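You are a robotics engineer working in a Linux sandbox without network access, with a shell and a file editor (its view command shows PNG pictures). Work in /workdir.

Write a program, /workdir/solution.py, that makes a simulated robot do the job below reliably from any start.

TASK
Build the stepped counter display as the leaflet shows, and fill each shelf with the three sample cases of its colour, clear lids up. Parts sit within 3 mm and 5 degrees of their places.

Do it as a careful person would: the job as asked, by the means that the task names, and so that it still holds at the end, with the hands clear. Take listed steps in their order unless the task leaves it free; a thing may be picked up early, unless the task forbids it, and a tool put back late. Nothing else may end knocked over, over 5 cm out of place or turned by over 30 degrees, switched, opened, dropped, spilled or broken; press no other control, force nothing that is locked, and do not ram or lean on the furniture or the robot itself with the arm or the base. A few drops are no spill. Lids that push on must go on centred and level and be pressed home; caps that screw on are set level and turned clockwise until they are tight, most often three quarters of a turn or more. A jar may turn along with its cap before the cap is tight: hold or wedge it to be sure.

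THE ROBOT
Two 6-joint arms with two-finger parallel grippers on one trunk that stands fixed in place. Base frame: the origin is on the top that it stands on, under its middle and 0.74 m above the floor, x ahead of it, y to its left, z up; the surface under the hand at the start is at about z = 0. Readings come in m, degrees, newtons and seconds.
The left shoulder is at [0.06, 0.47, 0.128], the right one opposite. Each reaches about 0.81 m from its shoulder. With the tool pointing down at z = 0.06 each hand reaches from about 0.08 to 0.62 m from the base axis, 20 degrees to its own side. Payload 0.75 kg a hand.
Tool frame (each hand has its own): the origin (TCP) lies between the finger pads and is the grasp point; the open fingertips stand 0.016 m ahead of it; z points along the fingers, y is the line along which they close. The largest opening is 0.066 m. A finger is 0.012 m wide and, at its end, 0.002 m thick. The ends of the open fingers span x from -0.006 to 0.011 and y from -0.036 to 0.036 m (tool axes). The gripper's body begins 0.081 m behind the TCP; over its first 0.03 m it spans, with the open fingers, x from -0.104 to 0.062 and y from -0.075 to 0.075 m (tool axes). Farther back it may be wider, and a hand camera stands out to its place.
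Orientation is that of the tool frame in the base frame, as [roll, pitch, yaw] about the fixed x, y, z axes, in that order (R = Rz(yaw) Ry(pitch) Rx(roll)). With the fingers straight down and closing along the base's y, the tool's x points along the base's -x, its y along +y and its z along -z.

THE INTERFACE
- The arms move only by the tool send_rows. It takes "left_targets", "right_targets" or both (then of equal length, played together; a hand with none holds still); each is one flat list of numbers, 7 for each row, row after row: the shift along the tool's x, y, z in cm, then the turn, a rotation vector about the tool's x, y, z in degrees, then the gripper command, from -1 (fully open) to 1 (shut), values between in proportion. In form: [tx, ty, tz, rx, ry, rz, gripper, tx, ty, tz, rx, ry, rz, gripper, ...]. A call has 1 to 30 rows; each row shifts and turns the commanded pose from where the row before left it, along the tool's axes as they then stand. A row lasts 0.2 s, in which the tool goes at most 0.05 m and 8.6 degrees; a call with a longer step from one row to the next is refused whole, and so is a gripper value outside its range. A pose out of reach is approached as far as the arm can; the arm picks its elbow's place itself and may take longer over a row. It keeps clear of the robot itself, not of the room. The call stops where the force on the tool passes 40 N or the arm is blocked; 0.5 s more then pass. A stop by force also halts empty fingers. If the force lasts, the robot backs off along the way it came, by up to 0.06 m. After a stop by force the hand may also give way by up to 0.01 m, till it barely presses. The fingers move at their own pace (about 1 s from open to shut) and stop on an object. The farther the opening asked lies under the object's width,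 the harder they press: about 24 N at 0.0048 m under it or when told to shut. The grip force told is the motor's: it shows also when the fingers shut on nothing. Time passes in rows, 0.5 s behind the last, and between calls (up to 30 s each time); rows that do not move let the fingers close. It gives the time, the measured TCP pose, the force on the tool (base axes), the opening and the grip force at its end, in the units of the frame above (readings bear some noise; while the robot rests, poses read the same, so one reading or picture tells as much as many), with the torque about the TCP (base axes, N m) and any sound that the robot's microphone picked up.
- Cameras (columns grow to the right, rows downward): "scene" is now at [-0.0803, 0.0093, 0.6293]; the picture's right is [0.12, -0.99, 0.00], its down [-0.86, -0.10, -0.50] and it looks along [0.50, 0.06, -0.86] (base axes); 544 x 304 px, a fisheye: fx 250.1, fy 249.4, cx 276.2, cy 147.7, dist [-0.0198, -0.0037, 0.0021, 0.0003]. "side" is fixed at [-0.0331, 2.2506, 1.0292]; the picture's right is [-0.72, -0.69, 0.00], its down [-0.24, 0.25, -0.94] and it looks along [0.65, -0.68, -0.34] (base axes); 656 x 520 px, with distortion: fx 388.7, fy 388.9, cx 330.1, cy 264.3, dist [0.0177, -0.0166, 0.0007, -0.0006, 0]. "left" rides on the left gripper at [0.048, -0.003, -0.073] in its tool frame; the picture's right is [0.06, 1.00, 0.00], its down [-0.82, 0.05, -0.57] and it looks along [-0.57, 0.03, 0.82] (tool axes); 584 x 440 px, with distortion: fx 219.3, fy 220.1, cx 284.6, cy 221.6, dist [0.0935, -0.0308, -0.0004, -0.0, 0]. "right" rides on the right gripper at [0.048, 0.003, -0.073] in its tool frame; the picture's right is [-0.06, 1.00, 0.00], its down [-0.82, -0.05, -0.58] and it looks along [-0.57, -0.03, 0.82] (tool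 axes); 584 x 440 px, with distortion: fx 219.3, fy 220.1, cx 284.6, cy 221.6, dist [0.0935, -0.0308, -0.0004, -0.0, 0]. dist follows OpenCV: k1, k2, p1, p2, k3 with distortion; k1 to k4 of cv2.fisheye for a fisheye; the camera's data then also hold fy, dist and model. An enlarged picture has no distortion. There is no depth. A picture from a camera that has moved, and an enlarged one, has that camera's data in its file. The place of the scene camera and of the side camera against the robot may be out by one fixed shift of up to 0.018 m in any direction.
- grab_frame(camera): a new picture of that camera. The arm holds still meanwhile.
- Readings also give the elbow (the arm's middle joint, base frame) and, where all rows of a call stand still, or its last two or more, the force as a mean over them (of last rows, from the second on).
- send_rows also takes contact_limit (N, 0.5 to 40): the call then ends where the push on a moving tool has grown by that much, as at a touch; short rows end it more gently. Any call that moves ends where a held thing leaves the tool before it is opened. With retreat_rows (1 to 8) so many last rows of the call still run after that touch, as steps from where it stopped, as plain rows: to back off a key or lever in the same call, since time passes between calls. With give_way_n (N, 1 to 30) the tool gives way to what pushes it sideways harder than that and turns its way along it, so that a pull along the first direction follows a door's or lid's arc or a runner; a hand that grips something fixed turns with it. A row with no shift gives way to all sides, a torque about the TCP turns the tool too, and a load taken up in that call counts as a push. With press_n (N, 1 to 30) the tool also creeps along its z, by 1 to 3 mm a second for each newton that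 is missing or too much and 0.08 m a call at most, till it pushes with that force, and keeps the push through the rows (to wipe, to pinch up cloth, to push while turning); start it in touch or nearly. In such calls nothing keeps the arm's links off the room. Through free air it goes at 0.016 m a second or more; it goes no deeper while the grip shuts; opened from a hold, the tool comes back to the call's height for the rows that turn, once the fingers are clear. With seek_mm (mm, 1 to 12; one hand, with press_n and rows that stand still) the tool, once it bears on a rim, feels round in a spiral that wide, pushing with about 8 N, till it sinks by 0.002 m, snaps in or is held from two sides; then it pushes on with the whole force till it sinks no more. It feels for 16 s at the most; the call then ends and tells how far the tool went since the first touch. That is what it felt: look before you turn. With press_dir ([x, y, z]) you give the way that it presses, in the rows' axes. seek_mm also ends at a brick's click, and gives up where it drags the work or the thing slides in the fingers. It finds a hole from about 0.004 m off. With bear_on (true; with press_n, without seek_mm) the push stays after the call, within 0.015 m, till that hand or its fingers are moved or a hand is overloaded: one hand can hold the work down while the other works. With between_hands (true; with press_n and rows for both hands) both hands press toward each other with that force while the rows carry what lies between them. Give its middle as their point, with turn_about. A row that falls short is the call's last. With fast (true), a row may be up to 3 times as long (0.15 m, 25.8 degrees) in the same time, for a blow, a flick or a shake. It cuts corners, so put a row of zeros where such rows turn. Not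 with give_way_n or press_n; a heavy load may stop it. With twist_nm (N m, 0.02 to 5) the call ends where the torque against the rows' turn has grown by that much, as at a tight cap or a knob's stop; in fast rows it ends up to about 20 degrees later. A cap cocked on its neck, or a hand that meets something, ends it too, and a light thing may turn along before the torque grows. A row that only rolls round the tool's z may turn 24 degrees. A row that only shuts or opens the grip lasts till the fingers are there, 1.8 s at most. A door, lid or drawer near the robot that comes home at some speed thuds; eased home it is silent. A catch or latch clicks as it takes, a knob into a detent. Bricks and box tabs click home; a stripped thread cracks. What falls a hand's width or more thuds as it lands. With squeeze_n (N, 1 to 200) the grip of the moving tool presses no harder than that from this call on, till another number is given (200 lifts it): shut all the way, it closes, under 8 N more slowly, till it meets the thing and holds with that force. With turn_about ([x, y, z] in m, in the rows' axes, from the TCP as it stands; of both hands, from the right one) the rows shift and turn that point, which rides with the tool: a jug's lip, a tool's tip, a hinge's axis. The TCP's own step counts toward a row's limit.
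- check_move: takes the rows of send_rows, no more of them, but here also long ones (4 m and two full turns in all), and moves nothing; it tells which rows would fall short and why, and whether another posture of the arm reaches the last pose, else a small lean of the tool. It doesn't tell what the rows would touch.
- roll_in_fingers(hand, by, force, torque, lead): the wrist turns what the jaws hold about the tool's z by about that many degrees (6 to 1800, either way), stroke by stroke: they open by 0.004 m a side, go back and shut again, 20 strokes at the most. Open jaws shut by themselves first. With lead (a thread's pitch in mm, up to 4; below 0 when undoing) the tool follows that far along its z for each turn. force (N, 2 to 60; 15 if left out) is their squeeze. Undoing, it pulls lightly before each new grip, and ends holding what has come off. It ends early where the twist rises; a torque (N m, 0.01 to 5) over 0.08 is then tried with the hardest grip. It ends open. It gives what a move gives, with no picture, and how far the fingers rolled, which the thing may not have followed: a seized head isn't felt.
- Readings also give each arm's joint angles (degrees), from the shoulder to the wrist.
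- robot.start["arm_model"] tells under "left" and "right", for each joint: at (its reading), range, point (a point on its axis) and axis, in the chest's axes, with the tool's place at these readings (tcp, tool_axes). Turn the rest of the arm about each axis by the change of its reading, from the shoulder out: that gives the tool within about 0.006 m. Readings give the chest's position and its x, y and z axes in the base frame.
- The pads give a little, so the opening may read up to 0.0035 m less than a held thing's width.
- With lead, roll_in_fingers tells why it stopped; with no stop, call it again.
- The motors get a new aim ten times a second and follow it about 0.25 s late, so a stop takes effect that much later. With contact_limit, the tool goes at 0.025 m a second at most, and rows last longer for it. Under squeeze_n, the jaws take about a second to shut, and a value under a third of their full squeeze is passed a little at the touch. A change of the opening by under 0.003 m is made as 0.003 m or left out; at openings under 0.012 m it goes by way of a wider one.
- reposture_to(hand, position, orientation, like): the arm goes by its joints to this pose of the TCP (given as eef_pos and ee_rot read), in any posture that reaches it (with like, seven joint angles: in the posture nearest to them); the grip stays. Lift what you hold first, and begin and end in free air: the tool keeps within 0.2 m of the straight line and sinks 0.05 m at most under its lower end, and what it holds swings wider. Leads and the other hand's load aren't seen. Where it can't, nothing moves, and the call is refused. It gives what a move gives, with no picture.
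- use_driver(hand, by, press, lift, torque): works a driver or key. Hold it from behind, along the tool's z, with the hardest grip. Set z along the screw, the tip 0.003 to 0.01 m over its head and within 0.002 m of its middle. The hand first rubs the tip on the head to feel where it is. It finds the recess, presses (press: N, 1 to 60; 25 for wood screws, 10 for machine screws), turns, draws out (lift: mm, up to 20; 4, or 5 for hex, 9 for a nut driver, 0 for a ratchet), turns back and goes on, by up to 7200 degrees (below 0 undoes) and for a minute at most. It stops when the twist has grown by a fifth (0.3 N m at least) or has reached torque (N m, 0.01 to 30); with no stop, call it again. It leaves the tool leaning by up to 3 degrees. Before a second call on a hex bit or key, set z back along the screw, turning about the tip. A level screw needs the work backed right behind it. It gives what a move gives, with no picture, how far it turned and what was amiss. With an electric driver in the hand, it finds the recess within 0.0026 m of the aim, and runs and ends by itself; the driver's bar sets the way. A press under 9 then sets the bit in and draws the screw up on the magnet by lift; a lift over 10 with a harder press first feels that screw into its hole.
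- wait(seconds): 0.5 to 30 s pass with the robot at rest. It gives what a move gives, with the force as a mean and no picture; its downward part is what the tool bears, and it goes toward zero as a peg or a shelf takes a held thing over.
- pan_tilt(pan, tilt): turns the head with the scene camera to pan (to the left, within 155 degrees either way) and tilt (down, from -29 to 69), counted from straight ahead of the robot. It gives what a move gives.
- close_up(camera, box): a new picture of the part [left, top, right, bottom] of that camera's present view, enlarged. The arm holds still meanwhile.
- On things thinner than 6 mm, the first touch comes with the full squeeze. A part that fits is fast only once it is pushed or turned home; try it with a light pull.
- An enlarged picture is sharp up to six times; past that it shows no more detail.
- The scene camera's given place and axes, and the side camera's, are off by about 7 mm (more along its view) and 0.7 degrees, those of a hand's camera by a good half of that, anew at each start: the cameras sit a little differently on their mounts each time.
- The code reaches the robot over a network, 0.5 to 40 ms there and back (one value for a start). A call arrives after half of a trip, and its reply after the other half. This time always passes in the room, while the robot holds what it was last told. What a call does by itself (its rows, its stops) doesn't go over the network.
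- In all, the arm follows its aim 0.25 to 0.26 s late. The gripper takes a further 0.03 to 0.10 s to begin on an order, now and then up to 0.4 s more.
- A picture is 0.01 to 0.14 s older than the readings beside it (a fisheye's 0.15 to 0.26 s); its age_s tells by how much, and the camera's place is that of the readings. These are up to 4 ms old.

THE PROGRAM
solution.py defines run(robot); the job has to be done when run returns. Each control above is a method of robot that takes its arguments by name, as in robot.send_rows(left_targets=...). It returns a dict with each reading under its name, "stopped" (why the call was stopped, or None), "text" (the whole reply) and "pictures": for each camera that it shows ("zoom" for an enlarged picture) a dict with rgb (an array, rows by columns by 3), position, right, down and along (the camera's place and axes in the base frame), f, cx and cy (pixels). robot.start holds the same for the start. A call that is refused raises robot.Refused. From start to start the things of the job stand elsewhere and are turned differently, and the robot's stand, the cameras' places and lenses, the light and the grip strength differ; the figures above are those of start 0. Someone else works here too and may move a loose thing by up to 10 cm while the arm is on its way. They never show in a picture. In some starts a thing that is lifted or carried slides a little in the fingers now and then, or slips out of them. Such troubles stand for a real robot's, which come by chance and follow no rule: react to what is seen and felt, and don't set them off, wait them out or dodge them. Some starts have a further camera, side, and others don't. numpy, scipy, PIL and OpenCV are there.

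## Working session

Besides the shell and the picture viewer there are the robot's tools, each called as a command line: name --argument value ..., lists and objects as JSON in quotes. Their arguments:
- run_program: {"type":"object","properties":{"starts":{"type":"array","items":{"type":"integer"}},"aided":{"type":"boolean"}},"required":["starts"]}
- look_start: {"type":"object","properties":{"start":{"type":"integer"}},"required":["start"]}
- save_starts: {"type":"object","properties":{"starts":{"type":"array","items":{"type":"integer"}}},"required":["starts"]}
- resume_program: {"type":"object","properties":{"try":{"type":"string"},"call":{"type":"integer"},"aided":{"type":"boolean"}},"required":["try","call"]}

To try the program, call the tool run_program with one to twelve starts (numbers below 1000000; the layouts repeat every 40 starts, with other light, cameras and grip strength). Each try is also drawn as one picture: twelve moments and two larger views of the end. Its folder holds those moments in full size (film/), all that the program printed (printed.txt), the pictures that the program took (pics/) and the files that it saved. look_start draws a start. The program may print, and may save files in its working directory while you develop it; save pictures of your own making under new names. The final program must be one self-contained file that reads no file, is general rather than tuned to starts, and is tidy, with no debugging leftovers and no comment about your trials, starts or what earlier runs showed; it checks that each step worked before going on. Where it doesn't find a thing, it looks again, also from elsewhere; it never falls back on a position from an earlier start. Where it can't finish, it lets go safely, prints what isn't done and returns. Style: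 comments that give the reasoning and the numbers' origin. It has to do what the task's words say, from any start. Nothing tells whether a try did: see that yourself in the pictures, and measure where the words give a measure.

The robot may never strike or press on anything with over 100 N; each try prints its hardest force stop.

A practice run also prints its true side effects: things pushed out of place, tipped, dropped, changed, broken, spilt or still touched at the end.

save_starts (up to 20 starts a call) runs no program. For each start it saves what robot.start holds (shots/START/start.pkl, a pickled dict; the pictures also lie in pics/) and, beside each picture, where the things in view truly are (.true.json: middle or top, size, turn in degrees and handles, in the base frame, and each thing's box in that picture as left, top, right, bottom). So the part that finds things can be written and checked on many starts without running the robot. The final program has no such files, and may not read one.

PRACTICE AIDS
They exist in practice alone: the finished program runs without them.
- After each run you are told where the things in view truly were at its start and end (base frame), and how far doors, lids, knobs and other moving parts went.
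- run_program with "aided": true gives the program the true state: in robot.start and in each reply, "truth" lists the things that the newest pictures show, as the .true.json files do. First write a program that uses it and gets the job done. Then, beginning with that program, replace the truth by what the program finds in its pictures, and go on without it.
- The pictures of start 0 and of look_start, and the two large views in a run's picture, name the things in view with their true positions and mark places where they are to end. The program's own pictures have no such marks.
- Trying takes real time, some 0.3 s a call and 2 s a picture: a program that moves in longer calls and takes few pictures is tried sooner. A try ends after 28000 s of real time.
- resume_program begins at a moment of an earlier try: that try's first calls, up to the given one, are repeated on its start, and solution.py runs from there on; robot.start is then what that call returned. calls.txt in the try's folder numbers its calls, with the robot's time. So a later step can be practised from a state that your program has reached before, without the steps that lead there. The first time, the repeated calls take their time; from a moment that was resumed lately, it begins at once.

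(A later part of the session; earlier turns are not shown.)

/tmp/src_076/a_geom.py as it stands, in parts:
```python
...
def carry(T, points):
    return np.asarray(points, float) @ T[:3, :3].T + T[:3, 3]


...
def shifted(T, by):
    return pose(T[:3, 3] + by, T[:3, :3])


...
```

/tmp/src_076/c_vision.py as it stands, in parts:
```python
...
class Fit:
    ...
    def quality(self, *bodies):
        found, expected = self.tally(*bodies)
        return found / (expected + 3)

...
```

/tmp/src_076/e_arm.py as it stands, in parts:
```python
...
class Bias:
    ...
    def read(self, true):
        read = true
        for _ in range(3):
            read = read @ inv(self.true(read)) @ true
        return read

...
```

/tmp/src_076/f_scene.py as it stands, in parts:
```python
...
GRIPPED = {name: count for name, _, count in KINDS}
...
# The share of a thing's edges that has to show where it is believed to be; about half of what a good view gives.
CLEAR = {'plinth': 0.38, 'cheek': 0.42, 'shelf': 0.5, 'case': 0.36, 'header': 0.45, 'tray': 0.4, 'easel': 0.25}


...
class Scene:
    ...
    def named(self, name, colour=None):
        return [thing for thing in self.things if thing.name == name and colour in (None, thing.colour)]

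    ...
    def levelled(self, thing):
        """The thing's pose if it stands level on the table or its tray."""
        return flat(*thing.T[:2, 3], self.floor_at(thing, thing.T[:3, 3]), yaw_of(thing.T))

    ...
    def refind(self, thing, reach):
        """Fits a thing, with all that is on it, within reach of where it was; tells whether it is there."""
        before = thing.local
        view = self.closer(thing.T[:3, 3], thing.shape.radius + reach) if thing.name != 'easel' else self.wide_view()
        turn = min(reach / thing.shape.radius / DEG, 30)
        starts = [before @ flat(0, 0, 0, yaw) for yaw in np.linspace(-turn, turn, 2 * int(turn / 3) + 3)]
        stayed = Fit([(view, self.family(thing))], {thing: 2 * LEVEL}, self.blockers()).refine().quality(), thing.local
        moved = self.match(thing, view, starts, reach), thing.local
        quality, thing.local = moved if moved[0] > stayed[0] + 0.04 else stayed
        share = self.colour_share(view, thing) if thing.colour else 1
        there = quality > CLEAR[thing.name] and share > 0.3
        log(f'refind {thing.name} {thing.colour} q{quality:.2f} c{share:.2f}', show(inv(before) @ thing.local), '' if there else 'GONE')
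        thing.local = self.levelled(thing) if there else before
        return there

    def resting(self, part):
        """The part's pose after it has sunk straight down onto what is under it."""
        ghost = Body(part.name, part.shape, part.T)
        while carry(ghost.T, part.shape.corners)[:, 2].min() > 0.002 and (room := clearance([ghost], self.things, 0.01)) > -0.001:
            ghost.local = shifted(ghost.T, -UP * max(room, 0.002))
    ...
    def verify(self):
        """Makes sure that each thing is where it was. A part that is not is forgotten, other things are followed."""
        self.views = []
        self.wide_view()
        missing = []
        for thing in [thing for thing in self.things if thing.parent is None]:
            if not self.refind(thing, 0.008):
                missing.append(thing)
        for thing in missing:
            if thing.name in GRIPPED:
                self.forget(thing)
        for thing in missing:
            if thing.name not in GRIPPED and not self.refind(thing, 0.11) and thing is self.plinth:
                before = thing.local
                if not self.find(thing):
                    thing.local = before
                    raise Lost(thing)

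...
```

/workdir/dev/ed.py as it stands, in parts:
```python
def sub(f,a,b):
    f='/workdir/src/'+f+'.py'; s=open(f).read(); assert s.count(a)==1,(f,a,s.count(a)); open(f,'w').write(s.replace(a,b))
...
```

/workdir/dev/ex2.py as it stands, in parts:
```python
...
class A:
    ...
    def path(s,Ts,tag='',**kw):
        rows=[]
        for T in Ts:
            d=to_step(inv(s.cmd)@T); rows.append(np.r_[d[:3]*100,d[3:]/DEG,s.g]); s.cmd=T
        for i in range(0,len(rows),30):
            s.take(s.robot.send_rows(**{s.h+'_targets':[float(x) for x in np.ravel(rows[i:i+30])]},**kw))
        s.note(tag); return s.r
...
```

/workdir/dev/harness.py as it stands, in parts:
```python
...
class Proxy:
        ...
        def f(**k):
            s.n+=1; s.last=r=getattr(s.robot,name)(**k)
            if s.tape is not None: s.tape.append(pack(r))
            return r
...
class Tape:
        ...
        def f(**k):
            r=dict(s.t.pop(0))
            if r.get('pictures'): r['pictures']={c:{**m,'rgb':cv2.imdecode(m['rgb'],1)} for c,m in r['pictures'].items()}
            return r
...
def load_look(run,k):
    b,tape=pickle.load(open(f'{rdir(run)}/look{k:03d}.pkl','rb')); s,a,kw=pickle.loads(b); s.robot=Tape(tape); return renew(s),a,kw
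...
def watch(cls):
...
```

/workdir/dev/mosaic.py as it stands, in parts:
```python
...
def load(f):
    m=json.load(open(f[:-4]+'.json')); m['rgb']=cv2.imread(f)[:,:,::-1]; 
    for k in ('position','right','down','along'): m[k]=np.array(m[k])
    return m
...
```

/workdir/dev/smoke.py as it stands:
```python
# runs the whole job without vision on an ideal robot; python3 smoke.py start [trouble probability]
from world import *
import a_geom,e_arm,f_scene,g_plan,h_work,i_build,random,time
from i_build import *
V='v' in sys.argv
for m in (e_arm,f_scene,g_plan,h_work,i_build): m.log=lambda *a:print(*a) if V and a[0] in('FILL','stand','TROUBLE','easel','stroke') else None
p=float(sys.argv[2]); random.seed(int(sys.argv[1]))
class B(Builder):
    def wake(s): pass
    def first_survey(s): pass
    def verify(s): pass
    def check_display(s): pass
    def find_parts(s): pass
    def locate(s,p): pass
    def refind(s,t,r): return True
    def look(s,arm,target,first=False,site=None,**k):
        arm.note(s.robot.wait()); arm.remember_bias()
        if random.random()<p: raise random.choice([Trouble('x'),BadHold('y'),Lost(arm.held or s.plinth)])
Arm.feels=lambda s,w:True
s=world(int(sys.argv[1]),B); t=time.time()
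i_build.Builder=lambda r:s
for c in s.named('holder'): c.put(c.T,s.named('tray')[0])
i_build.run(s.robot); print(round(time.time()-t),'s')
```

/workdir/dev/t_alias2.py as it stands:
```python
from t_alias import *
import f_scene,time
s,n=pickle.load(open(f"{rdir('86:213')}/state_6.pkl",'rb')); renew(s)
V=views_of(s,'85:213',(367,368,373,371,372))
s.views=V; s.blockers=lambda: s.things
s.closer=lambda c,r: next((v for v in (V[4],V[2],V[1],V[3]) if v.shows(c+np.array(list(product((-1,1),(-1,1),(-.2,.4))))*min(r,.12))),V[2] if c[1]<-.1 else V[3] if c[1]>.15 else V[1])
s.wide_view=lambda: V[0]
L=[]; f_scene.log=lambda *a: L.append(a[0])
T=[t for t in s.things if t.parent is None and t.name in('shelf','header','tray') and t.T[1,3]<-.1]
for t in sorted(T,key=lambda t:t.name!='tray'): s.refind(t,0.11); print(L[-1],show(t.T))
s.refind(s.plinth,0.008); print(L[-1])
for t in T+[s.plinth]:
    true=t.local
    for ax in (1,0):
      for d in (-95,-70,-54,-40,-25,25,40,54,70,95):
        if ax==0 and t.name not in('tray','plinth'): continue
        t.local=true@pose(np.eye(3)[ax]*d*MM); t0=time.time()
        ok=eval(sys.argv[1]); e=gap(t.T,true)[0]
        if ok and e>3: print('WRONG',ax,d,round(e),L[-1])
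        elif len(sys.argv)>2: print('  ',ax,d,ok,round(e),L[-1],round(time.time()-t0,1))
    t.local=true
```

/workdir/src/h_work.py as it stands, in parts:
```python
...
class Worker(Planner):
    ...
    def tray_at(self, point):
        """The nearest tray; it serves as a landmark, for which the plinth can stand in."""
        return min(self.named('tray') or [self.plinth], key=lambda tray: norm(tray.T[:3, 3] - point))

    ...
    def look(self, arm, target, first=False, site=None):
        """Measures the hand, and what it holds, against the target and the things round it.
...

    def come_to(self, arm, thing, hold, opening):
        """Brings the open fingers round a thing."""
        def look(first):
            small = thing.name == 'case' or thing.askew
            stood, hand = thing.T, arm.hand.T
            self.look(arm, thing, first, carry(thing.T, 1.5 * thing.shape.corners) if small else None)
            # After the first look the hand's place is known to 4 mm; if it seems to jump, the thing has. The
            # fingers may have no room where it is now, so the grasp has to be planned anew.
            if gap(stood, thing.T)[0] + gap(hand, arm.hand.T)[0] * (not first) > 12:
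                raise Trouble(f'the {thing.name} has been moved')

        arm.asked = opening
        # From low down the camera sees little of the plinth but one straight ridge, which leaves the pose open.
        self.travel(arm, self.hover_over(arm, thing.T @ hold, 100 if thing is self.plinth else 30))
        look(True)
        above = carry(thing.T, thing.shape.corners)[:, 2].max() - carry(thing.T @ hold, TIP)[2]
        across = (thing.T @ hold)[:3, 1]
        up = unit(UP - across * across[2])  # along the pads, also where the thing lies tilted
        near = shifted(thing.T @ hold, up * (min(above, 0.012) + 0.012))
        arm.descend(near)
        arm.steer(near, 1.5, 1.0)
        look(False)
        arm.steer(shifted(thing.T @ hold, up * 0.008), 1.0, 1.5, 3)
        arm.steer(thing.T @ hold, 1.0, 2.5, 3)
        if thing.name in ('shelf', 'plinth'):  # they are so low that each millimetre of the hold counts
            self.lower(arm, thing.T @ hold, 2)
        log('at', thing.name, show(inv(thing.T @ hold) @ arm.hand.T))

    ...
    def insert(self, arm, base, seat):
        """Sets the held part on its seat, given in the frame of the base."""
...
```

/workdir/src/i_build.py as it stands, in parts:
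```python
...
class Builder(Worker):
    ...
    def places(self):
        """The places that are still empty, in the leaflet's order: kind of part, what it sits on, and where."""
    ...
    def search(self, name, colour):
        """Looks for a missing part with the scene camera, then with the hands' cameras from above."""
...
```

```bash
cd /workdir/dev; cat ed.py; python3 - <<'EOF'
from ed import *
import inspect
s=open('/workdir/src/f_scene.py').read()
old="""        thing.local = self.levelled(thing) if there else before
        return there
"""
new="""        thing.local = self.levelled(thing) if there else before
        # A long thing that has been pushed along its length still shows most of its edges where it was, a shelf
        # even two of its pockets. So a fit that is only fair is held against a wide search.
        if there and quality < CLEAR[thing.name] + GOOD and thing.name != 'case' and reach < MOVED:
            return self.refind(thing, MOVED)
        return there
"""
assert s.count(old)==1; s=s.replace(old,new)
old="""'tray': 0.4, 'easel': 0.25}
"""
new=old+"""GOOD = 0.3  # so much more shows of a large thing in plain view
MOVED = 0.11  # someone else may move a thing by 10 cm
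"""
assert s.count(old)==1; s=s.replace(old,new)
old="not self.refind(thing, 0.11) and"
assert s.count(old)==1; s=s.replace(old,"not self.refind(thing, MOVED) and")
open('/workdir/src/f_scene.py','w').write(s)
EOF
grep -n -w -E "GOOD|MOVED" ../src/*.py | cut -c1-150; time python3 t_alias2.py "s.refind(t,0.008)"
cat > t_alias3.py <<'EOF'
# the hand's first look at a loose part whose tray has been moved along the part's length
import sys; sys.path.insert(0,'/workdir/dev')
from harness import *
from i_build import *
import re,multiprocessing as mp
def job(a):
    run,k,name=a; out=[]
    for d in (0,-80,-54,-36,-20,20,36,54,80):
        s,a,kw=load_look(run,k); arm,thing=a[:2]
        if thing.name!=name or thing.parent is not None or not a[2]: return []
        tray=s.tray_at(thing.T[:3,3]); v=thing.T[:3,0 if name=='cheek' else 1]*d*MM
        for t in [t for t in s.things if t.parent is None and (t is tray or t.name in GRIPPED and s.tray_at(t.T[:3,3]) is tray)]: t.local=shifted(t.local,v)
        stood=thing.T
        try: f=s.look(*a,**kw)
        except Lost:
            if d==0: return []
            continue
        rel=inv(arm.hand.T)@thing.T
        if d==0: ref=rel
        out.append((name,run,k,d,round(gap(stood,thing.T)[0]),round(gap(ref,rel)[0]),round(f.quality(thing),2),round(f.quality(tray),2),round(f.quality(),2)))
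    return out
if __name__=='__main__':
    jobs=[]
    for d in sorted(sum((glob.glob(f'/workdir/runs/0{r}_*') for r in sys.argv[2:]),[])):
        run=f"{int(d.split('/')[-1][:3])}:{d.split('start')[1]}"; t=open(d+'/log.txt').read()
        jobs+=[(run,int(k),n) for n,k in re.findall(r'FILL (shelf|header|cheek).*?ov (\d+)',t,re.S)]
    print(len(jobs))
    with mp.Pool(2) as p: res=sum(p.map(job,jobs,1),[])
    pickle.dump(res,open(sys.argv[1],'wb'))
    for r in res:
        if r[3]==0 or r[4]<=12 and r[5]>4: print(r)
EOF
time python3 t_alias3.py /tmp/a3.pkl 86 82
```

```text
def sub(f,a,b):
    f='/workdir/src/'+f+'.py'; s=open(f).read(); assert s.count(a)==1,(f,a,s.count(a)); open(f,'w').write(s.replace(a,b))
def span(f,a,z,b):
    """replace from the start of a up to (not including) z"""
    f='/workdir/src/'+f+'.py'; s=open(f).read(); assert s.count(a)==1,(f,a,s.count(a)); i=s.index(a); j=s.index(z,i+1) if z else len(s); open(f,'w').write(s[:i]+b+s[j:])
../src/f_scene.py:16:GOOD = 0.3  # so much more shows of a large thing in plain view
../src/f_scene.py:17:MOVED = 0.11  # someone else may move a thing by 10 cm
../src/f_scene.py:247:        if there and quality < CLEAR[thing.name] + GOOD and thing.name != 'case' and reach < MOVED:
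../src/f_scene.py:248:            return self.refind(thing, MOVED)
../src/f_scene.py:383:            if thing.name not in GRIPPED and not self.refind(thing, MOVED) and thing is self.plinth:
refind tray None q0.78 c1.00 [478.4, -304.3, 0.0, 0.0, 0.0, 0.5]
refind shelf yellow q0.86 c1.00 [579.4, -301.8, 4.0, 0.0, 0.0, 0.9]
refind header blue q0.93 c0.79 [368.2, -304.1, 4.0, 0.0, 0.0, 0.5]
refind shelf teal q0.91 c0.99 [430.8, -304.1, 4.0, 0.0, 0.0, 0.6]
refind plinth wood q0.85 c0.93
WRONG 1 40 6 refind header blue q0.77 c0.72
14
('cheek', '82:30', 5, 0, 0, 0, np.float64(0.72), np.float64(0.84), np.float64(0.72))
('cheek', '82:30', 5, 36, 1, 36, np.float64(0.64), np.float64(0.32), np.float64(0.46))
('cheek', '82:30', 5, 54, 1, 53, np.float64(0.57), np.float64(0.43), np.float64(0.43))
('cheek', '82:30', 11, 0, 0, 0, np.float64(0.69), np.float64(0.82), np.float64(0.71))
('cheek', '82:30', 11, -80, 1, 78, np.float64(0.49), np.float64(0.69), np.float64(0.51))
('cheek', '82:30', 11, -36, 1, 35, np.float64(0.58), np.float64(0.7), np.float64(0.48))
('cheek', '82:30', 11, -20, 1, 19, np.float64(0.54), np.float64(0.7), np.float64(0.51))
('cheek', '82:30', 11, 20, 0, 21, np.float64(0.65), np.float64(0.63), np.float64(0.46))
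('cheek', '82:30', 11, 36, 0, 36, np.float64(0.67), np.float64(0.5), np.float64(0.44))
('cheek', '82:30', 11, 54, 0, 54, np.float64(0.58), np.float64(0.44), np.float64(0.4))
('shelf', '82:30', 19, 0, 0, 0, np.float64(0.81), np.float64(0.81), np.float64(0.83))
('shelf', '82:30', 19, -54, 1, 54, np.float64(0.52), np.float64(0.47), np.float64(0.52))
('shelf', '82:30', 19, 54, 1, 54, np.float64(0.74), np.float64(0.62), np.float64(0.78))
('shelf', '82:30', 25, 0, 0, 0, np.float64(0.81), np.float64(0.81), np.float64(0.79))
('shelf', '82:30', 25, -54, 0, 54, np.float64(0.52), np.float64(0.34), np.float64(0.55))
('shelf', '82:30', 25, -36, 1, 54, np.float64(0.51), np.float64(0.36), np.float64(0.53))
('shelf', '82:30', 25, 54, 0, 54, np.float64(0.76), np.float64(0.37), np.float64(0.72))
('shelf', '82:30', 32, 0, 0, 0, np.float64(0.84), np.float64(0.87), np.float64(0.83))
('shelf', '82:30', 32, -54, 0, 54, np.float64(0.56), np.float64(0.46), np.float64(0.58))
('shelf', '82:30', 32, -36, 0, 54, np.float64(0.56), np.float64(0.46), np.float64(0.53))
('shelf', '82:30', 32, 54, 1, 54, np.float64(0.78), np.float64(0.63), np.float64(0.76))
('header', '82:30', 92, 0, 0, 0, np.float64(0.85), np.float64(0.87), np.float64(0.73))
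('header', '82:30', 92, -80, 0, 79, np.float64(0.65), np.float64(0.44), np.float64(0.62))
('header', '82:30', 92, -54, 0, 54, np.float64(0.8), np.float64(0.43), np.float64(0.64))
('header', '82:30', 92, -36, 0, 37, np.float64(0.85), np.float64(0.37), np.float64(0.64))
('header', '82:30', 92, -20, 0, 20, np.float64(0.84), np.float64(0.39), np.float64(0.63))
('header', '82:30', 92, 20, 0, 13, np.float64(0.82), np.float64(0.84), np.float64(0.67))
('header', '82:30', 92, 36, 0, 35, np.float64(0.77), np.float64(0.34), np.float64(0.64))
('header', '82:30', 92, 54, 0, 53, np.float64(0.72), np.float64(0.31), np.float64(0.62))
('header', '82:30', 92, 80, 0, 79, np.float64(0.89), np.float64(0.26), np.float64(0.67))
('cheek', '86:213', 5, 0, 0, 0, np.float64(0.68), np.float64(0.81), np.float64(0.66))
('cheek', '86:213', 5, -80, 0, 80, np.float64(0.57), np.float64(0.59), np.float64(0.44))
('cheek', '86:213', 5, -54, 0, 54, np.float64(0.56), np.float64(0.64), np.float64(0.41))
('cheek', '86:213', 5, -36, 0, 35, np.float64(0.57), np.float64(0.72), np.float64(0.45))
('cheek', '86:213', 5, 20, 1, 21, np.float64(0.67), np.float64(0.65), np.float64(0.43))
('cheek', '86:213', 5, 36, 1, 36, np.float64(0.62), np.float64(0.65), np.float64(0.42))
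('cheek', '86:213', 5, 54, 0, 55, np.float64(0.55), np.float64(0.53), np.float64(0.43))
('cheek', '86:213', 5, 80, 0, 80, np.float64(0.48), np.float64(0.39), np.float64(0.44))
('cheek', '86:213', 11, 0, 0, 0, np.float64(0.67), np.float64(0.87), np.float64(0.64))
('cheek', '86:213', 11, -20, 1, 5, np.float64(0.5), np.float64(0.74), np.float64(0.51))
('cheek', '86:213', 11, 20, 0, 21, np.float64(0.54), np.float64(0.71), np.float64(0.44))
('cheek', '86:213', 11, 36, 1, 38, np.float64(0.6), np.float64(0.54), np.float64(0.46))
('cheek', '86:213', 11, 54, 1, 54, np.float64(0.51), np.float64(0.47), np.float64(0.46))
('cheek', '86:213', 11, 80, 1, 81, np.float64(0.42), np.float64(0.41), np.float64(0.47))
('shelf', '86:213', 21, 0, 0, 0, np.float64(0.87), np.float64(0.79), np.float64(0.85))
('shelf', '86:213', 21, -54, 0, 54, np.float64(0.79), np.float64(0.42), np.float64(0.81))
('shelf', '86:213', 21, 54, 0, 53, np.float64(0.56), np.float64(0.41), np.float64(0.64))
('shelf', '86:213', 27, 0, 0, 0, np.float64(0.92), np.float64(0.8), np.float64(0.93))
('shelf', '86:213', 27, -54, 0, 54, np.float64(0.67), np.float64(0.42), np.float64(0.72))
('shelf', '86:213', 27, -36, 1, 32, np.float64(0.56), np.float64(0.45), np.float64(0.63))
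('shelf', '86:213', 27, -20, 0, 21, np.float64(0.62), np.float64(0.46), np.float64(0.66))
('shelf', '86:213', 27, 36, 0, 32, np.float64(0.62), np.float64(0.45), np.float64(0.67))
('shelf', '86:213', 27, 54, 0, 54, np.float64(0.82), np.float64(0.39), np.float64(0.79))
('shelf', '86:213', 27, 80, 0, 73, np.float64(0.6), np.float64(0.29), np.float64(0.62))
('shelf', '86:213', 33, 0, 0, 0, np.float64(0.92), np.float64(0.85), np.float64(0.83))
('shelf', '86:213', 33, -80, 0, 75, np.float64(0.56), np.float64(0.5), np.float64(0.61))
('shelf', '86:213', 33, -54, 1, 54, np.float64(0.84), np.float64(0.49), np.float64(0.79))
('shelf', '86:213', 33, 54, 0, 54, np.float64(0.58), np.float64(0.5), np.float64(0.6))
('header', '86:213', 95, 0, 0, 0, np.float64(0.88), np.float64(0.89), np.float64(0.84))
('header', '86:213', 95, -80, 0, 79, np.float64(0.87), np.float64(0.3), np.float64(0.66))
('header', '86:213', 95, -54, 0, 53, np.float64(0.85), np.float64(0.37), np.float64(0.7))
('header', '86:213', 95, -36, 0, 36, np.float64(0.86), np.float64(0.42), np.float64(0.71))
('header', '86:213', 95, -20, 0, 19, np.float64(0.91), np.float64(0.47), np.float64(0.74))
('header', '86:213', 95, 20, 0, 23, np.float64(0.8), np.float64(0.54), np.float64(0.72))
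('header', '86:213', 95, 36, 0, 35, np.float64(0.86), np.float64(0.55), np.float64(0.75))
('header', '86:213', 95, 54, 0, 52, np.float64(0.83), np.float64(0.56), np.float64(0.74))
('header', '86:213', 95, 80, 1, 79, np.float64(0.74), np.float64(0.62), np.float64(0.72))
real	0m28.910s
user	0m29.004s
sys	0m0.080s

real	1m29.492s
user	2m54.451s
sys	0m2.087s
```

```bash
cat > /tmp/lookstat.py <<'EOF'
import glob,re,collections,numpy as np
S=collections.defaultdict(list)
for f in glob.glob('/workdir/runs/0[6-8]*/log.txt'):
    t=open(f,errors='ignore').read()
    for n,q,al in re.findall(r'FILL (shelf|header|cheek).*?look \w+ \1 q([\d.]+) all([\d.]+)',t,re.S): S[n].append((float(q),float(al)))
for k,v in sorted(S.items()):
    v=np.array(v); print(k,len(v),'q',np.percentile(v[:,0],[0,2,5,10,25,50,90]).round(2),'all',np.percentile(v[:,1],[0,2,5,10,25,50,90]).round(2))
EOF
python3 /tmp/lookstat.py
```

```text
cheek 70 q [0.37 0.6  0.63 0.67 0.7  0.75 0.82] all [0.55 0.58 0.64 0.66 0.68 0.71 0.75]
header 32 q [0.25 0.27 0.32 0.37 0.57 0.68 0.85] all [0.32 0.38 0.42 0.54 0.66 0.72 0.84]
shelf 151 q [0.31 0.34 0.42 0.76 0.81 0.85 0.91] all [0.39 0.63 0.69 0.72 0.8  0.85 0.91]
```

```bash
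cd /workdir/dev; ls -d ../runs/*/look020.pkl | sed 's/.*runs\///; s/_start.*//' | uniq -c | tr '\n' ' '; sed 's/for d in (0,-80,-54,-36,-20,20,36,54,80)/for d in (0,)/; s/round(f.quality(),2)))/round(f.tally(tray)[1])))/; s/^    for r in res:/    for r in []:/' t_alias3.py > t_alias4.py; time timeout 560 python3 t_alias4.py /tmp/a4.pkl 68 70 72 77; python3 - <<'EOF'
import pickle,numpy as np
R=pickle.load(open('/tmp/a4.pkl','rb'))
for n in ('cheek','shelf','header'):
    v=np.array([r[7] for r in R if r[0]==n]); print(n,len(v),np.percentile(v,[0,5,10,25,50,90]).round(2))
for r in R:
    if r[7]<0.72: print([x if isinstance(x,str) else float(x) for x in r])
EOF
```

```text
      1 032       1 036       4 039       4 040       7 041       6 044       6 045       6 048       1 051       1 053       1 054      12 055       8 056       8 057       8 058       4 061       1 062       3 066       4 067       4 068       3 070      12 072       1 073       1 074       1 077       1 079       1 082       1 086 128
cheek 40 [0.54 0.73 0.75 0.8  0.82 0.86]
shelf 65 [0.42 0.7  0.74 0.79 0.83 0.87]
header 19 [0.73 0.74 0.79 0.8  0.82 0.86]
['shelf', '70:124', 27.0, 0.0, 7.0, 0.0, 0.83, 0.42, 10.0]
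['shelf', '70:124', 35.0, 0.0, 9.0, 0.0, 0.8, 0.63, 24.0]
['shelf', '72:133', 21.0, 0.0, 0.0, 0.0, 0.79, 0.64, 19.0]
['shelf', '72:135', 23.0, 0.0, 0.0, 0.0, 0.75, 0.69, 22.0]
['cheek', '72:139', 5.0, 0.0, 0.0, 0.0, 0.71, 0.67, 21.0]
['cheek', '72:139', 18.0, 0.0, 0.0, 0.0, 0.69, 0.54, 24.0]
real	0m52.382s
user	1m40.638s
sys	0m2.349s
```

```bash
cd /workdir/dev; sed -n 20,30p ../src/h_work.py; python3 - <<'EOF'
from ed import *
sub('h_work','''    def come_to(self, arm, thing, hold, opening):
''','''    def tray_moved(self, part, fit):
        """A hand that looks along a part hardly sees it shift that way, but then misses the tray's rim in its fit.
        If it does, the scene camera decides."""
        tray = self.tray_at(part.T[:3, 3])
        if part.name in ('case', 'plinth') or part.parent or fit.quality(tray) > CLEAR['tray'] + GOOD:
            return False
        stood, self.views = tray.T, []
        return not self.refind(tray, 0.008) or gap(stood, tray.T)[0] > 12

    def come_to(self, arm, thing, hold, opening):
''')
sub('h_work','''            self.look(arm, thing, first, carry(thing.T, 1.5 * thing.shape.corners) if small else None)
''','''            fit = self.look(arm, thing, first, carry(thing.T, 1.5 * thing.shape.corners) if small else None)
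''')
sub('h_work','''            if gap(stood, thing.T)[0] + gap(hand, arm.hand.T)[0] * (not first) > 12:
''','''            jump = gap(stood, thing.T)[0] + gap(hand, arm.hand.T)[0] * (not first)
            if jump > 12 or first and self.tray_moved(thing, fit):
''')
EOF
cat > wrong.py <<'EOF'
# the belief about a tray and its parts is put off along the part's length just before the hand sets out
import sys; sys.path.insert(0,'/workdir/dev')
from harness import *
import i_build
from i_build import *
watch(Builder)
fill=Builder.fill; seen=set(); R=[None]
def f(s,name,colour,base,seat):
    k=len(s.places()); R[0]=R[0] or np.random.default_rng(int(abs(s.robot.start['left_eef_pos'][0])*1e4))
    parts=[p for p in s.named(name,colour) if p.parent is None]
    if name!='case' and k not in seen and parts and not any(a.held for a in s.arms):
        seen.add(k); thing=parts[0]; tray=s.tray_at(thing.T[:3,3])
        d=R[0].choice([-54,54,-40,40,0] if name!='cheek' else [-36,36,20,0]); log('WRONG',name,d); print('wrong',name,d)
        v=thing.T[:3,0 if name=='cheek' else 1]*d*MM
        for t in [t for t in s.things if t.parent is None and (t is tray or t.name in GRIPPED and s.tray_at(t.T[:3,3]) is tray)]: t.local=shifted(t.local,v)
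    return fill(s,name,colour,base,seat)
Builder.fill=f
tm=Builder.tray_moved
def g(s,part,fit):
    r=tm(s,part,fit)
    if part.name not in('case','plinth'):
        tray=s.tray_at(part.T[:3,3]); log('TRAY',part.name,round(fit.quality(tray),2),r)
        if not r:
            b=tray.local; s.views=[]; s.refind(tray,0.008); tray.local=b
    return r
Builder.tray_moved=g
def run(robot): i_build.run(Proxy(robot))
EOF
cp wrong.py ../solution.py
```

```text
    def park(self):
        for arm in self.arms:
            if arm.at_work:
                self.travel(arm, arm.parking)

    def tray_at(self, point):
        """The nearest tray; it serves as a landmark, for which the plinth can stand in."""
        return min(self.named('tray') or [self.plinth], key=lambda tray: norm(tray.T[:3, 3] - point))

    def sight_in(self, arm, attempt):
```

run_program --starts '[220,221,222,223]'

```text
start 220: the program ran to its end; ended at 1220 s after 1110 calls; force stops 0; side effects: none; picture: runs/087_start220/film.png
truly, at the start (base frame, m): display plinth middle [0.568, -0.064, 0.011], turned -88.0 degrees; stepped cheek middle [0.53, 0.144, 0.055], turned 89.0 degrees; stepped cheek middle [0.531, 0.192, 0.055], turned 89.0 degrees; display shelf middle [0.54, -0.331, 0.009], turned 85.0 degrees; sample case middle [0.533, 0.302, 0.013], turned 82.0 degrees; sample case middle [0.607, 0.24, 0.013], turned 82.0 degrees; sample case middle [0.459, 0.363, 0.013], turned 82.0 degrees; display shelf middle [0.466, -0.325, 0.009], turned 85.0 degrees; sample case middle [0.609, 0.36, 0.013], turned 92.0 degrees; sample case middle [0.457, 0.243, 0.013], turned 92.0 degrees; sample case middle [0.532, 0.242, 0.013], turned 97.0 degrees; display shelf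 middle [0.613, -0.337, 0.009], turned 85.0 degrees; sample case middle [0.458, 0.303, 0.013], turned 97.0 degrees; sample case middle [0.518, 0.354, 0.013], turned 86.0 degrees; sample case middle [0.593, 0.31, 0.013], turned 7.0 degrees; header sign middle [0.404, -0.32, 0.042], turned 85.0 degrees
truly, at the end (base frame, m): display plinth middle [0.453, -0.036, 0.011], turned 42.0 degrees; stepped cheek middle [0.388, -0.095, 0.06], turned -138.0 degrees; stepped cheek middle [0.519, 0.023, 0.06], turned -138.0 degrees; display shelf middle [0.413, 0.008, 0.038], turned 42.0 degrees; sample case middle [0.455, 0.044, 0.046], turned 132.0 degrees; sample case middle [0.414, 0.008, 0.046], turned 42.0 degrees; sample case middle [0.374, -0.028, 0.046], turned 132.0 degrees; display shelf middle [0.448, -0.031, 0.06], turned -138.0 degrees; sample case middle [0.489, 0.005, 0.068], turned 132.0 degrees; sample case middle [0.408, -0.067, 0.068], turned -138.0 degrees; sample case middle [0.448, -0.031, 0.068], turned 132.0 degrees; display shelf middle [0.482, -0.069, 0.082], turned 42.0 degrees; sample case middle [0.483, -0.069, 0.09], turned -48.0 degrees; sample case middle [0.442, -0.105, 0.09], turned 131.0 degrees; sample case middle [0.523, -0.034, 0.09], turned 42.0 degrees; header sign middle [0.504, -0.094, 0.119], turned -138.0 degrees
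wrong cheek 20
wrong cheek -36
wrong shelf 0
wrong shelf 40
Trying again: the shelf has been moved
wrong shelf 54
Trying again: the shelf has been moved
Trying again: something lies under the case
wrong header -54
Trying again: the header has been moved
The display is built and filled.

start 221: the program ran to its end; ended at 1172 s after 1081 calls; force stops 0; side effects: none; picture: runs/087_start221/film.png
truly, at the start (base frame, m): display plinth middle [0.57, -0.081, 0.011], turned -21.0 degrees; stepped cheek middle [0.53, 0.137, 0.055], turned 90.0 degrees; stepped cheek middle [0.53, 0.185, 0.055], turned 90.0 degrees; display shelf middle [0.542, -0.376, 0.009], turned 85.0 degrees; sample case middle [0.513, 0.298, 0.013], turned -5.0 degrees; sample case middle [0.605, 0.235, 0.013], turned 83.0 degrees; sample case middle [0.366, 0.356, 0.009], turned 159.0 degrees; display shelf middle [0.468, -0.369, 0.009], turned 85.0 degrees; sample case middle [0.447, 0.239, 0.013], turned 108.0 degrees; sample case middle [0.366, 0.288, 0.009], turned 33.0 degrees; sample case middle [0.53, 0.235, 0.013], turned 98.0 degrees; display shelf middle [0.615, -0.383, 0.009], turned 85.0 degrees; sample case middle [0.455, 0.295, 0.013], turned 98.0 degrees; sample case middle [0.53, 0.355, 0.013], turned 88.0 degrees; sample case middle [0.605, 0.295, 0.013], turned 88.0 degrees; header sign middle [0.406, -0.363, 0.042], turned 85.0 degrees
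truly, at the end (base frame, m): display plinth middle [0.441, -0.045, 0.011], turned -139.0 degrees; stepped cheek middle [0.374, -0.103, 0.06], turned -139.0 degrees; stepped cheek middle [0.507, 0.012, 0.06], turned -139.0 degrees; display shelf middle [0.402, 0.0, 0.038], turned -139.0 degrees; sample case middle [0.362, -0.035, 0.046], turned 41.0 degrees; sample case middle [0.403, -0.001, 0.046], turned 41.0 degrees; sample case middle [0.444, 0.035, 0.046], turned 131.0 degrees; display shelf middle [0.436, -0.04, 0.06], turned -139.0 degrees; sample case middle [0.395, -0.075, 0.068], turned 131.0 degrees; sample case middle [0.478, -0.004, 0.068], turned -49.0 degrees; sample case middle [0.437, -0.04, 0.068], turned 132.0 degrees; display shelf middle [0.47, -0.079, 0.082], turned -139.0 degrees; sample case middle [0.43, -0.115, 0.09], turned 131.0 degrees; sample case middle [0.512, -0.044, 0.09], turned 131.0 degrees; sample case middle [0.471, -0.079, 0.09], turned 131.0 degrees; header sign middle [0.491, -0.103, 0.119], turned -139.0 degrees
wrong cheek 0
wrong cheek -36
Trying again: the cheek has been moved
wrong shelf 54
Trying again: the shelf has been moved
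wrong shelf 54
Trying again: the shelf has been moved
wrong shelf -54
Trying again: the shelf has been moved
wrong header -54
Trying again: the header has been moved
The display is built and filled.

start 222: the program ran to its end; ended at 1351 s after 1220 calls; force stops 0; side effects: none; picture: runs/087_start222/film.png
truly, at the start (base frame, m): display plinth middle [0.508, -0.047, 0.011], turned 86.0 degrees; stepped cheek middle [0.534, 0.141, 0.055], turned 90.0 degrees; stepped cheek middle [0.534, 0.189, 0.055], turned 90.0 degrees; display shelf middle [0.541, -0.338, 0.009], turned 86.0 degrees; sample case middle [0.534, 0.299, 0.013], turned 83.0 degrees; sample case middle [0.609, 0.239, 0.013], turned 83.0 degrees; sample case middle [0.459, 0.359, 0.013], turned 83.0 degrees; display shelf middle [0.468, -0.333, 0.009], turned 86.0 degrees; sample case middle [0.609, 0.359, 0.013], turned 93.0 degrees; sample case middle [0.439, 0.238, 0.013], turned -163.0 degrees; sample case middle [0.361, 0.296, 0.009], turned 123.0 degrees; display shelf middle [0.615, -0.343, 0.009], turned 86.0 degrees; sample case middle [0.442, 0.303, 0.013], turned 3.0 degrees; sample case middle [0.534, 0.359, 0.013], turned 88.0 degrees; sample case middle [0.609, 0.299, 0.013], turned 88.0 degrees; header sign middle [0.406, -0.329, 0.042], turned 86.0 degrees
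truly, at the end (base frame, m): display plinth middle [0.436, -0.024, 0.011], turned -161.0 degrees; stepped cheek middle [0.519, 0.004, 0.06], turned -161.0 degrees; stepped cheek middle [0.353, -0.053, 0.06], turned -161.0 degrees; display shelf middle [0.417, 0.032, 0.038], turned -161.0 degrees; sample case middle [0.469, 0.05, 0.046], turned 109.0 degrees; sample case middle [0.366, 0.015, 0.046], turned 19.0 degrees; sample case middle [0.417, 0.033, 0.046], turned 109.0 degrees; display shelf middle [0.434, -0.017, 0.06], turned -161.0 degrees; sample case middle [0.485, 0.0, 0.068], turned 109.0 degrees; sample case middle [0.433, -0.017, 0.068], turned -71.0 degrees; sample case middle [0.383, -0.035, 0.068], turned -161.0 degrees; display shelf middle [0.45, -0.066, 0.082], turned 19.0 degrees; sample case middle [0.502, -0.049, 0.09], turned 19.0 degrees; sample case middle [0.399, -0.084, 0.09], turned 109.0 degrees; sample case middle [0.451, -0.066, 0.09], turned 108.0 degrees; header sign middle [0.462, -0.097, 0.119], turned -161.0 degrees
wrong cheek -36
Trying again: the cheek is not where it was
wrong cheek 20
Trying again: the cheek has been moved
wrong shelf 0
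wrong shelf 40
Trying again: the shelf has been moved
wrong shelf 54
Trying again: the shelf has been moved
wrong header 40
Trying again: the header has been moved
The display is built and filled.

start 223: the program ran to its end; ended at 1247 s after 1106 calls; force stops 0; side effects: none; picture: runs/087_start223/film.png
truly, at the start (base frame, m): display plinth middle [0.519, -0.029, 0.011], turned -11.0 degrees; stepped cheek middle [0.53, 0.137, 0.055], turned 90.0 degrees; stepped cheek middle [0.53, 0.185, 0.055], turned 90.0 degrees; display shelf middle [0.575, -0.29, 0.009], turned 89.0 degrees; sample case middle [0.365, 0.325, 0.009], turned -170.0 degrees; sample case middle [0.572, 0.23, 0.013], turned -100.0 degrees; sample case middle [0.44, 0.352, 0.013], turned 13.0 degrees; display shelf middle [0.501, -0.289, 0.009], turned 89.0 degrees; sample case middle [0.605, 0.355, 0.013], turned 93.0 degrees; sample case middle [0.547, 0.289, 0.013], turned 141.0 degrees; sample case middle [0.514, 0.226, 0.013], turned -47.0 degrees; display shelf middle [0.649, -0.291, 0.009], turned 89.0 degrees; sample case middle [0.431, 0.23, 0.013], turned -174.0 degrees; sample case middle [0.53, 0.355, 0.013], turned 88.0 degrees; sample case middle [0.605, 0.295, 0.013], turned 88.0 degrees; header sign middle [0.439, -0.288, 0.042], turned 89.0 degrees
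truly, at the end (base frame, m): display plinth middle [0.432, -0.04, 0.011], turned -149.0 degrees; stepped cheek middle [0.357, -0.085, 0.06], turned -149.0 degrees; stepped cheek middle [0.508, 0.004, 0.06], turned -149.0 degrees; display shelf middle [0.402, 0.011, 0.038], turned -149.0 degrees; sample case middle [0.356, -0.017, 0.046], turned -60.0 degrees; sample case middle [0.403, 0.011, 0.046], turned -149.0 degrees; sample case middle [0.449, 0.038, 0.046], turned 31.0 degrees; display shelf middle [0.429, -0.034, 0.06], turned 31.0 degrees; sample case middle [0.429, -0.034, 0.068], turned 121.0 degrees; sample case middle [0.474, -0.006, 0.068], turned -149.0 degrees; sample case middle [0.383, -0.061, 0.068], turned 30.0 degrees; display shelf middle [0.455, -0.079, 0.082], turned -149.0 degrees; sample case middle [0.409, -0.106, 0.09], turned -149.0 degrees; sample case middle [0.502, -0.051, 0.09], turned 121.0 degrees; sample case middle [0.455, -0.079, 0.09], turned 121.0 degrees; header sign middle [0.471, -0.107, 0.119], turned 31.0 degrees
wrong cheek 20
Trying again: the cheek has been moved
wrong cheek 20
Trying again: the cheek has been moved
wrong shelf 40
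Trying again: the shelf has been moved
wrong shelf -54
Trying again: the shelf has been moved
wrong shelf 54
Trying again: the shelf has been moved
wrong header -40
The display is built and filled.
```

```bash
cd /workdir/dev; python3 build.py; python3 smoke.py 6 0.03; for s in 220 223; do echo == $s; ./lg 87:$s "WRONG|TRAY|refind tray" 110; done; for s in 221 222; do echo == $s; ./lg 87:$s "TRAY" 110 | tr '\n' ';'; echo; done
```

```text
never read: ['run']
undefined: set()
2467 lines; longer than 130: []
Trying again: the plinth is not where it was
Giving up: 'NoneType' object has no attribute 'quality'
Not in place: wood cheek, wood cheek, pink shelf, teal shelf, yellow shelf, pink case, pink case, pink case, teal case, teal case, teal case, yellow case, yellow case, yellow case, blue header
3 s
== 220
refind tray None q0.82 c1.00 [0.4 -0.2 0.2 -0.0 -0.1 0.1] 
refind tray None q0.80 c1.00 [-0.6 0.9 0.1 0.0 0.0 0.1] 
WRONG cheek 20
TRAY cheek 0.79 False
refind tray None q0.76 c1.00 [-20.5 0.1 0.7 -0.0 -0.2 0.1] 
WRONG cheek -36
TRAY cheek 0.72 False
refind tray None q0.69 c1.00 [17.0 1.4 -0.1 -0.0 -0.0 0.3] 
refind tray None q0.79 c1.00 [1.3 -0.7 0.1 0.0 0.0 -0.1] 
refind tray None q0.76 c1.00 [20.5 -2.4 -1.7 -0.3 -0.4 0.3] 
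refind tray None q0.82 c1.00 [-0.6 -0.3 0.1 0.0 0.0 -0.1] 
WRONG shelf 0
TRAY shelf 0.85 False
refind tray None q0.77 c1.00 [0.6 0.3 -0.0 0.0 -0.0 -0.2] 
WRONG shelf 40
refind tray None q0.78 c1.00 [0.1 -39.1 -0.2 0.0 -0.1 0.1] 
TRAY shelf 0.36 True
refind tray None q0.79 c1.00 [-1.6 3.0 0.0 -0.1 -0.3 0.0] 
refind tray None q0.79 c1.00 [0.5 -0.1 -0.0 0.0 -0.0 -0.1] 
TRAY shelf 0.8 False
refind tray None q0.87 c1.00 [-0.2 -0.4 0.0 0.0 -0.0 -0.1] 
WRONG shelf 54
refind tray None q0.72 c1.00 [-0.0 -53.9 -0.1 -0.0 0.0 0.3] 
TRAY shelf 0.38 True
refind tray None q0.77 c1.00 [-0.0 -0.1 0.2 -0.0 -0.1 0.1] 
refind tray None q0.77 c1.00 [0.1 -0.4 0.0 -0.0 -0.0 -0.5] 
TRAY shelf 0.87 False
refind tray None q0.75 c1.00 [1.1 0.0 0.1 0.0 0.0 -0.1] 
refind tray None q0.77 c1.00 [-0.4 0.7 0.2 -0.0 -0.1 -0.6] 
refind tray None q0.79 c1.00 [0.7 0.2 0.1 0.0 0.0 -0.1] 
WRONG header -54
refind tray None q0.73 c1.00 [-1.9 49.6 -1.1 -0.1 -0.0 0.2] 
TRAY header 0.18 True
refind tray None q0.78 c1.00 [0.1 0.2 0.2 -0.0 -0.1 -0.2] 
refind tray None q0.73 c1.00 [2.6 4.5 0.8 -0.0 0.1 0.2] 
TRAY header 0.8 False
refind tray None q0.83 c1.00 [-1.8 0.3 0.0 -0.0 -0.0 0.3] 
refind tray None q0.78 c1.00 [0.0 0.0 0.2 -0.0 -0.1 0.0] 
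refind tray None q0.72 c1.00 [-0.2 0.0 0.2 0.0 0.1 0.1] 
== 223
refind tray None q0.78 c1.00 [0.3 -0.3 0.2 0.0 -0.1 0.1] 
refind tray None q0.82 c1.00 [-1.5 -0.7 0.1 0.0 -0.0 0.2] 
WRONG cheek 20
refind tray None q0.77 c1.00 [-19.0 0.1 0.8 -0.0 -0.2 -0.3] 
TRAY cheek 0.5 True
refind tray None q0.80 c1.00 [0.7 0.4 0.3 0.0 -0.1 0.1] 
refind tray None q0.81 c1.00 [-0.5 -0.7 0.0 0.0 -0.0 -0.3] 
TRAY cheek 0.85 False
refind tray None q0.74 c1.00 [-0.6 -0.2 0.1 0.0 -0.1 -0.0] 
WRONG cheek 20
refind tray None q0.72 c1.00 [-21.6 -1.1 0.8 -0.0 -0.1 0.3] 
TRAY cheek 0.42 True
refind tray None q0.80 c1.00 [0.9 0.3 0.3 0.0 -0.1 0.1] 
refind tray None q0.81 c1.00 [-0.6 0.0 0.0 0.0 -0.0 -0.2] 
TRAY cheek 0.84 False
refind tray None q0.71 c1.00 [-0.5 -0.1 0.0 0.0 -0.0 0.1] 
refind tray None q0.80 c1.00 [-0.9 -0.5 0.1 0.0 -0.1 0.0] 
refind tray None q0.81 c1.00 [-0.3 -0.3 0.0 0.0 -0.1 -0.1] 
WRONG shelf 40
refind tray None q0.73 c1.00 [2.2 -38.1 -0.4 0.0 -0.0 1.1] 
TRAY shelf 0.01 True
refind tray None q0.65 c1.00 [4.4 6.2 0.1 -0.1 -0.1 0.9] 
refind tray None q0.81 c1.00 [9.8 0.8 -0.7 -0.1 -0.1 0.0] 
refind tray None q0.80 c1.00 [0.2 -0.0 -0.0 0.0 -0.0 -0.2] 
TRAY shelf 0.88 False
refind tray None q0.76 c1.00 [0.3 0.2 -0.0 0.0 -0.0 0.3] 
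WRONG shelf -54
refind tray None q0.62 c1.00 [-0.0 -34.2 -0.2 -0.0 -0.0 0.3] 
refind tray None q0.74 c1.00 [1.1 -22.1 0.1 0.0 0.0 -0.1] 
TRAY shelf 0.22 True
refind tray None q0.70 c1.00 [-1.5 -0.7 -0.2 -0.1 -0.1 0.0] 
refind tray None q0.77 c1.00 [0.0 2.2 0.1 0.0 0.0 -0.1] 
TRAY shelf 0.81 False
refind tray None q0.74 c1.00 [-0.7 0.2 -0.0 0.0 -0.1 0.1] 
WRONG shelf 54
refind tray None q0.76 c1.00 [-0.1 -52.3 0.1 0.0 0.0 -0.2] 
TRAY shelf 0.22 True
refind tray None q0.70 c1.00 [-0.1 0.0 -0.2 -0.1 -0.1 0.0] 
refind tray None q0.79 c1.00 [-0.3 -0.1 0.0 0.0 -0.0 -0.2] 
TRAY shelf 0.81 False
refind tray None q0.77 c1.00 [-0.1 -0.2 -0.0 0.0 -0.0 -0.0] 
TRAY shelf 0.88 False
refind tray None q0.73 c1.00 [-0.2 -0.4 0.2 0.0 0.0 0.1] 
WRONG header -40
TRAY header 0.79 False
refind tray None q0.75 c1.00 [-1.6 -40.0 -0.2 0.0 -0.1 0.4] 
refind tray None q0.79 c1.00 [-0.5 1.2 0.2 0.0 -0.1 -0.4] 
refind tray None q0.72 c1.00 [0.2 -40.0 0.8 0.1 0.2 0.2] 
== 221
TRAY cheek 0.78 False;TRAY cheek 0.75 False;TRAY cheek 0.59 False;TRAY shelf 0.3 True;TRAY shelf 0.83 False;TRAY shelf 0.31 True;TRAY shelf 0.81 False;TRAY shelf 0.2 True;TRAY shelf 0.87 False;TRAY header 0.24 True;TRAY header 0.81 False;
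== 222
TRAY cheek 0.71 False;TRAY cheek 0.0 False;TRAY cheek 0.38 True;TRAY cheek 0.84 False;TRAY shelf 0.76 False;TRAY shelf 0.05 True;TRAY shelf 0.82 False;TRAY shelf 0.22 True;TRAY shelf 0.73 False;TRAY header 0.08 True;TRAY header 0.83 False;
```

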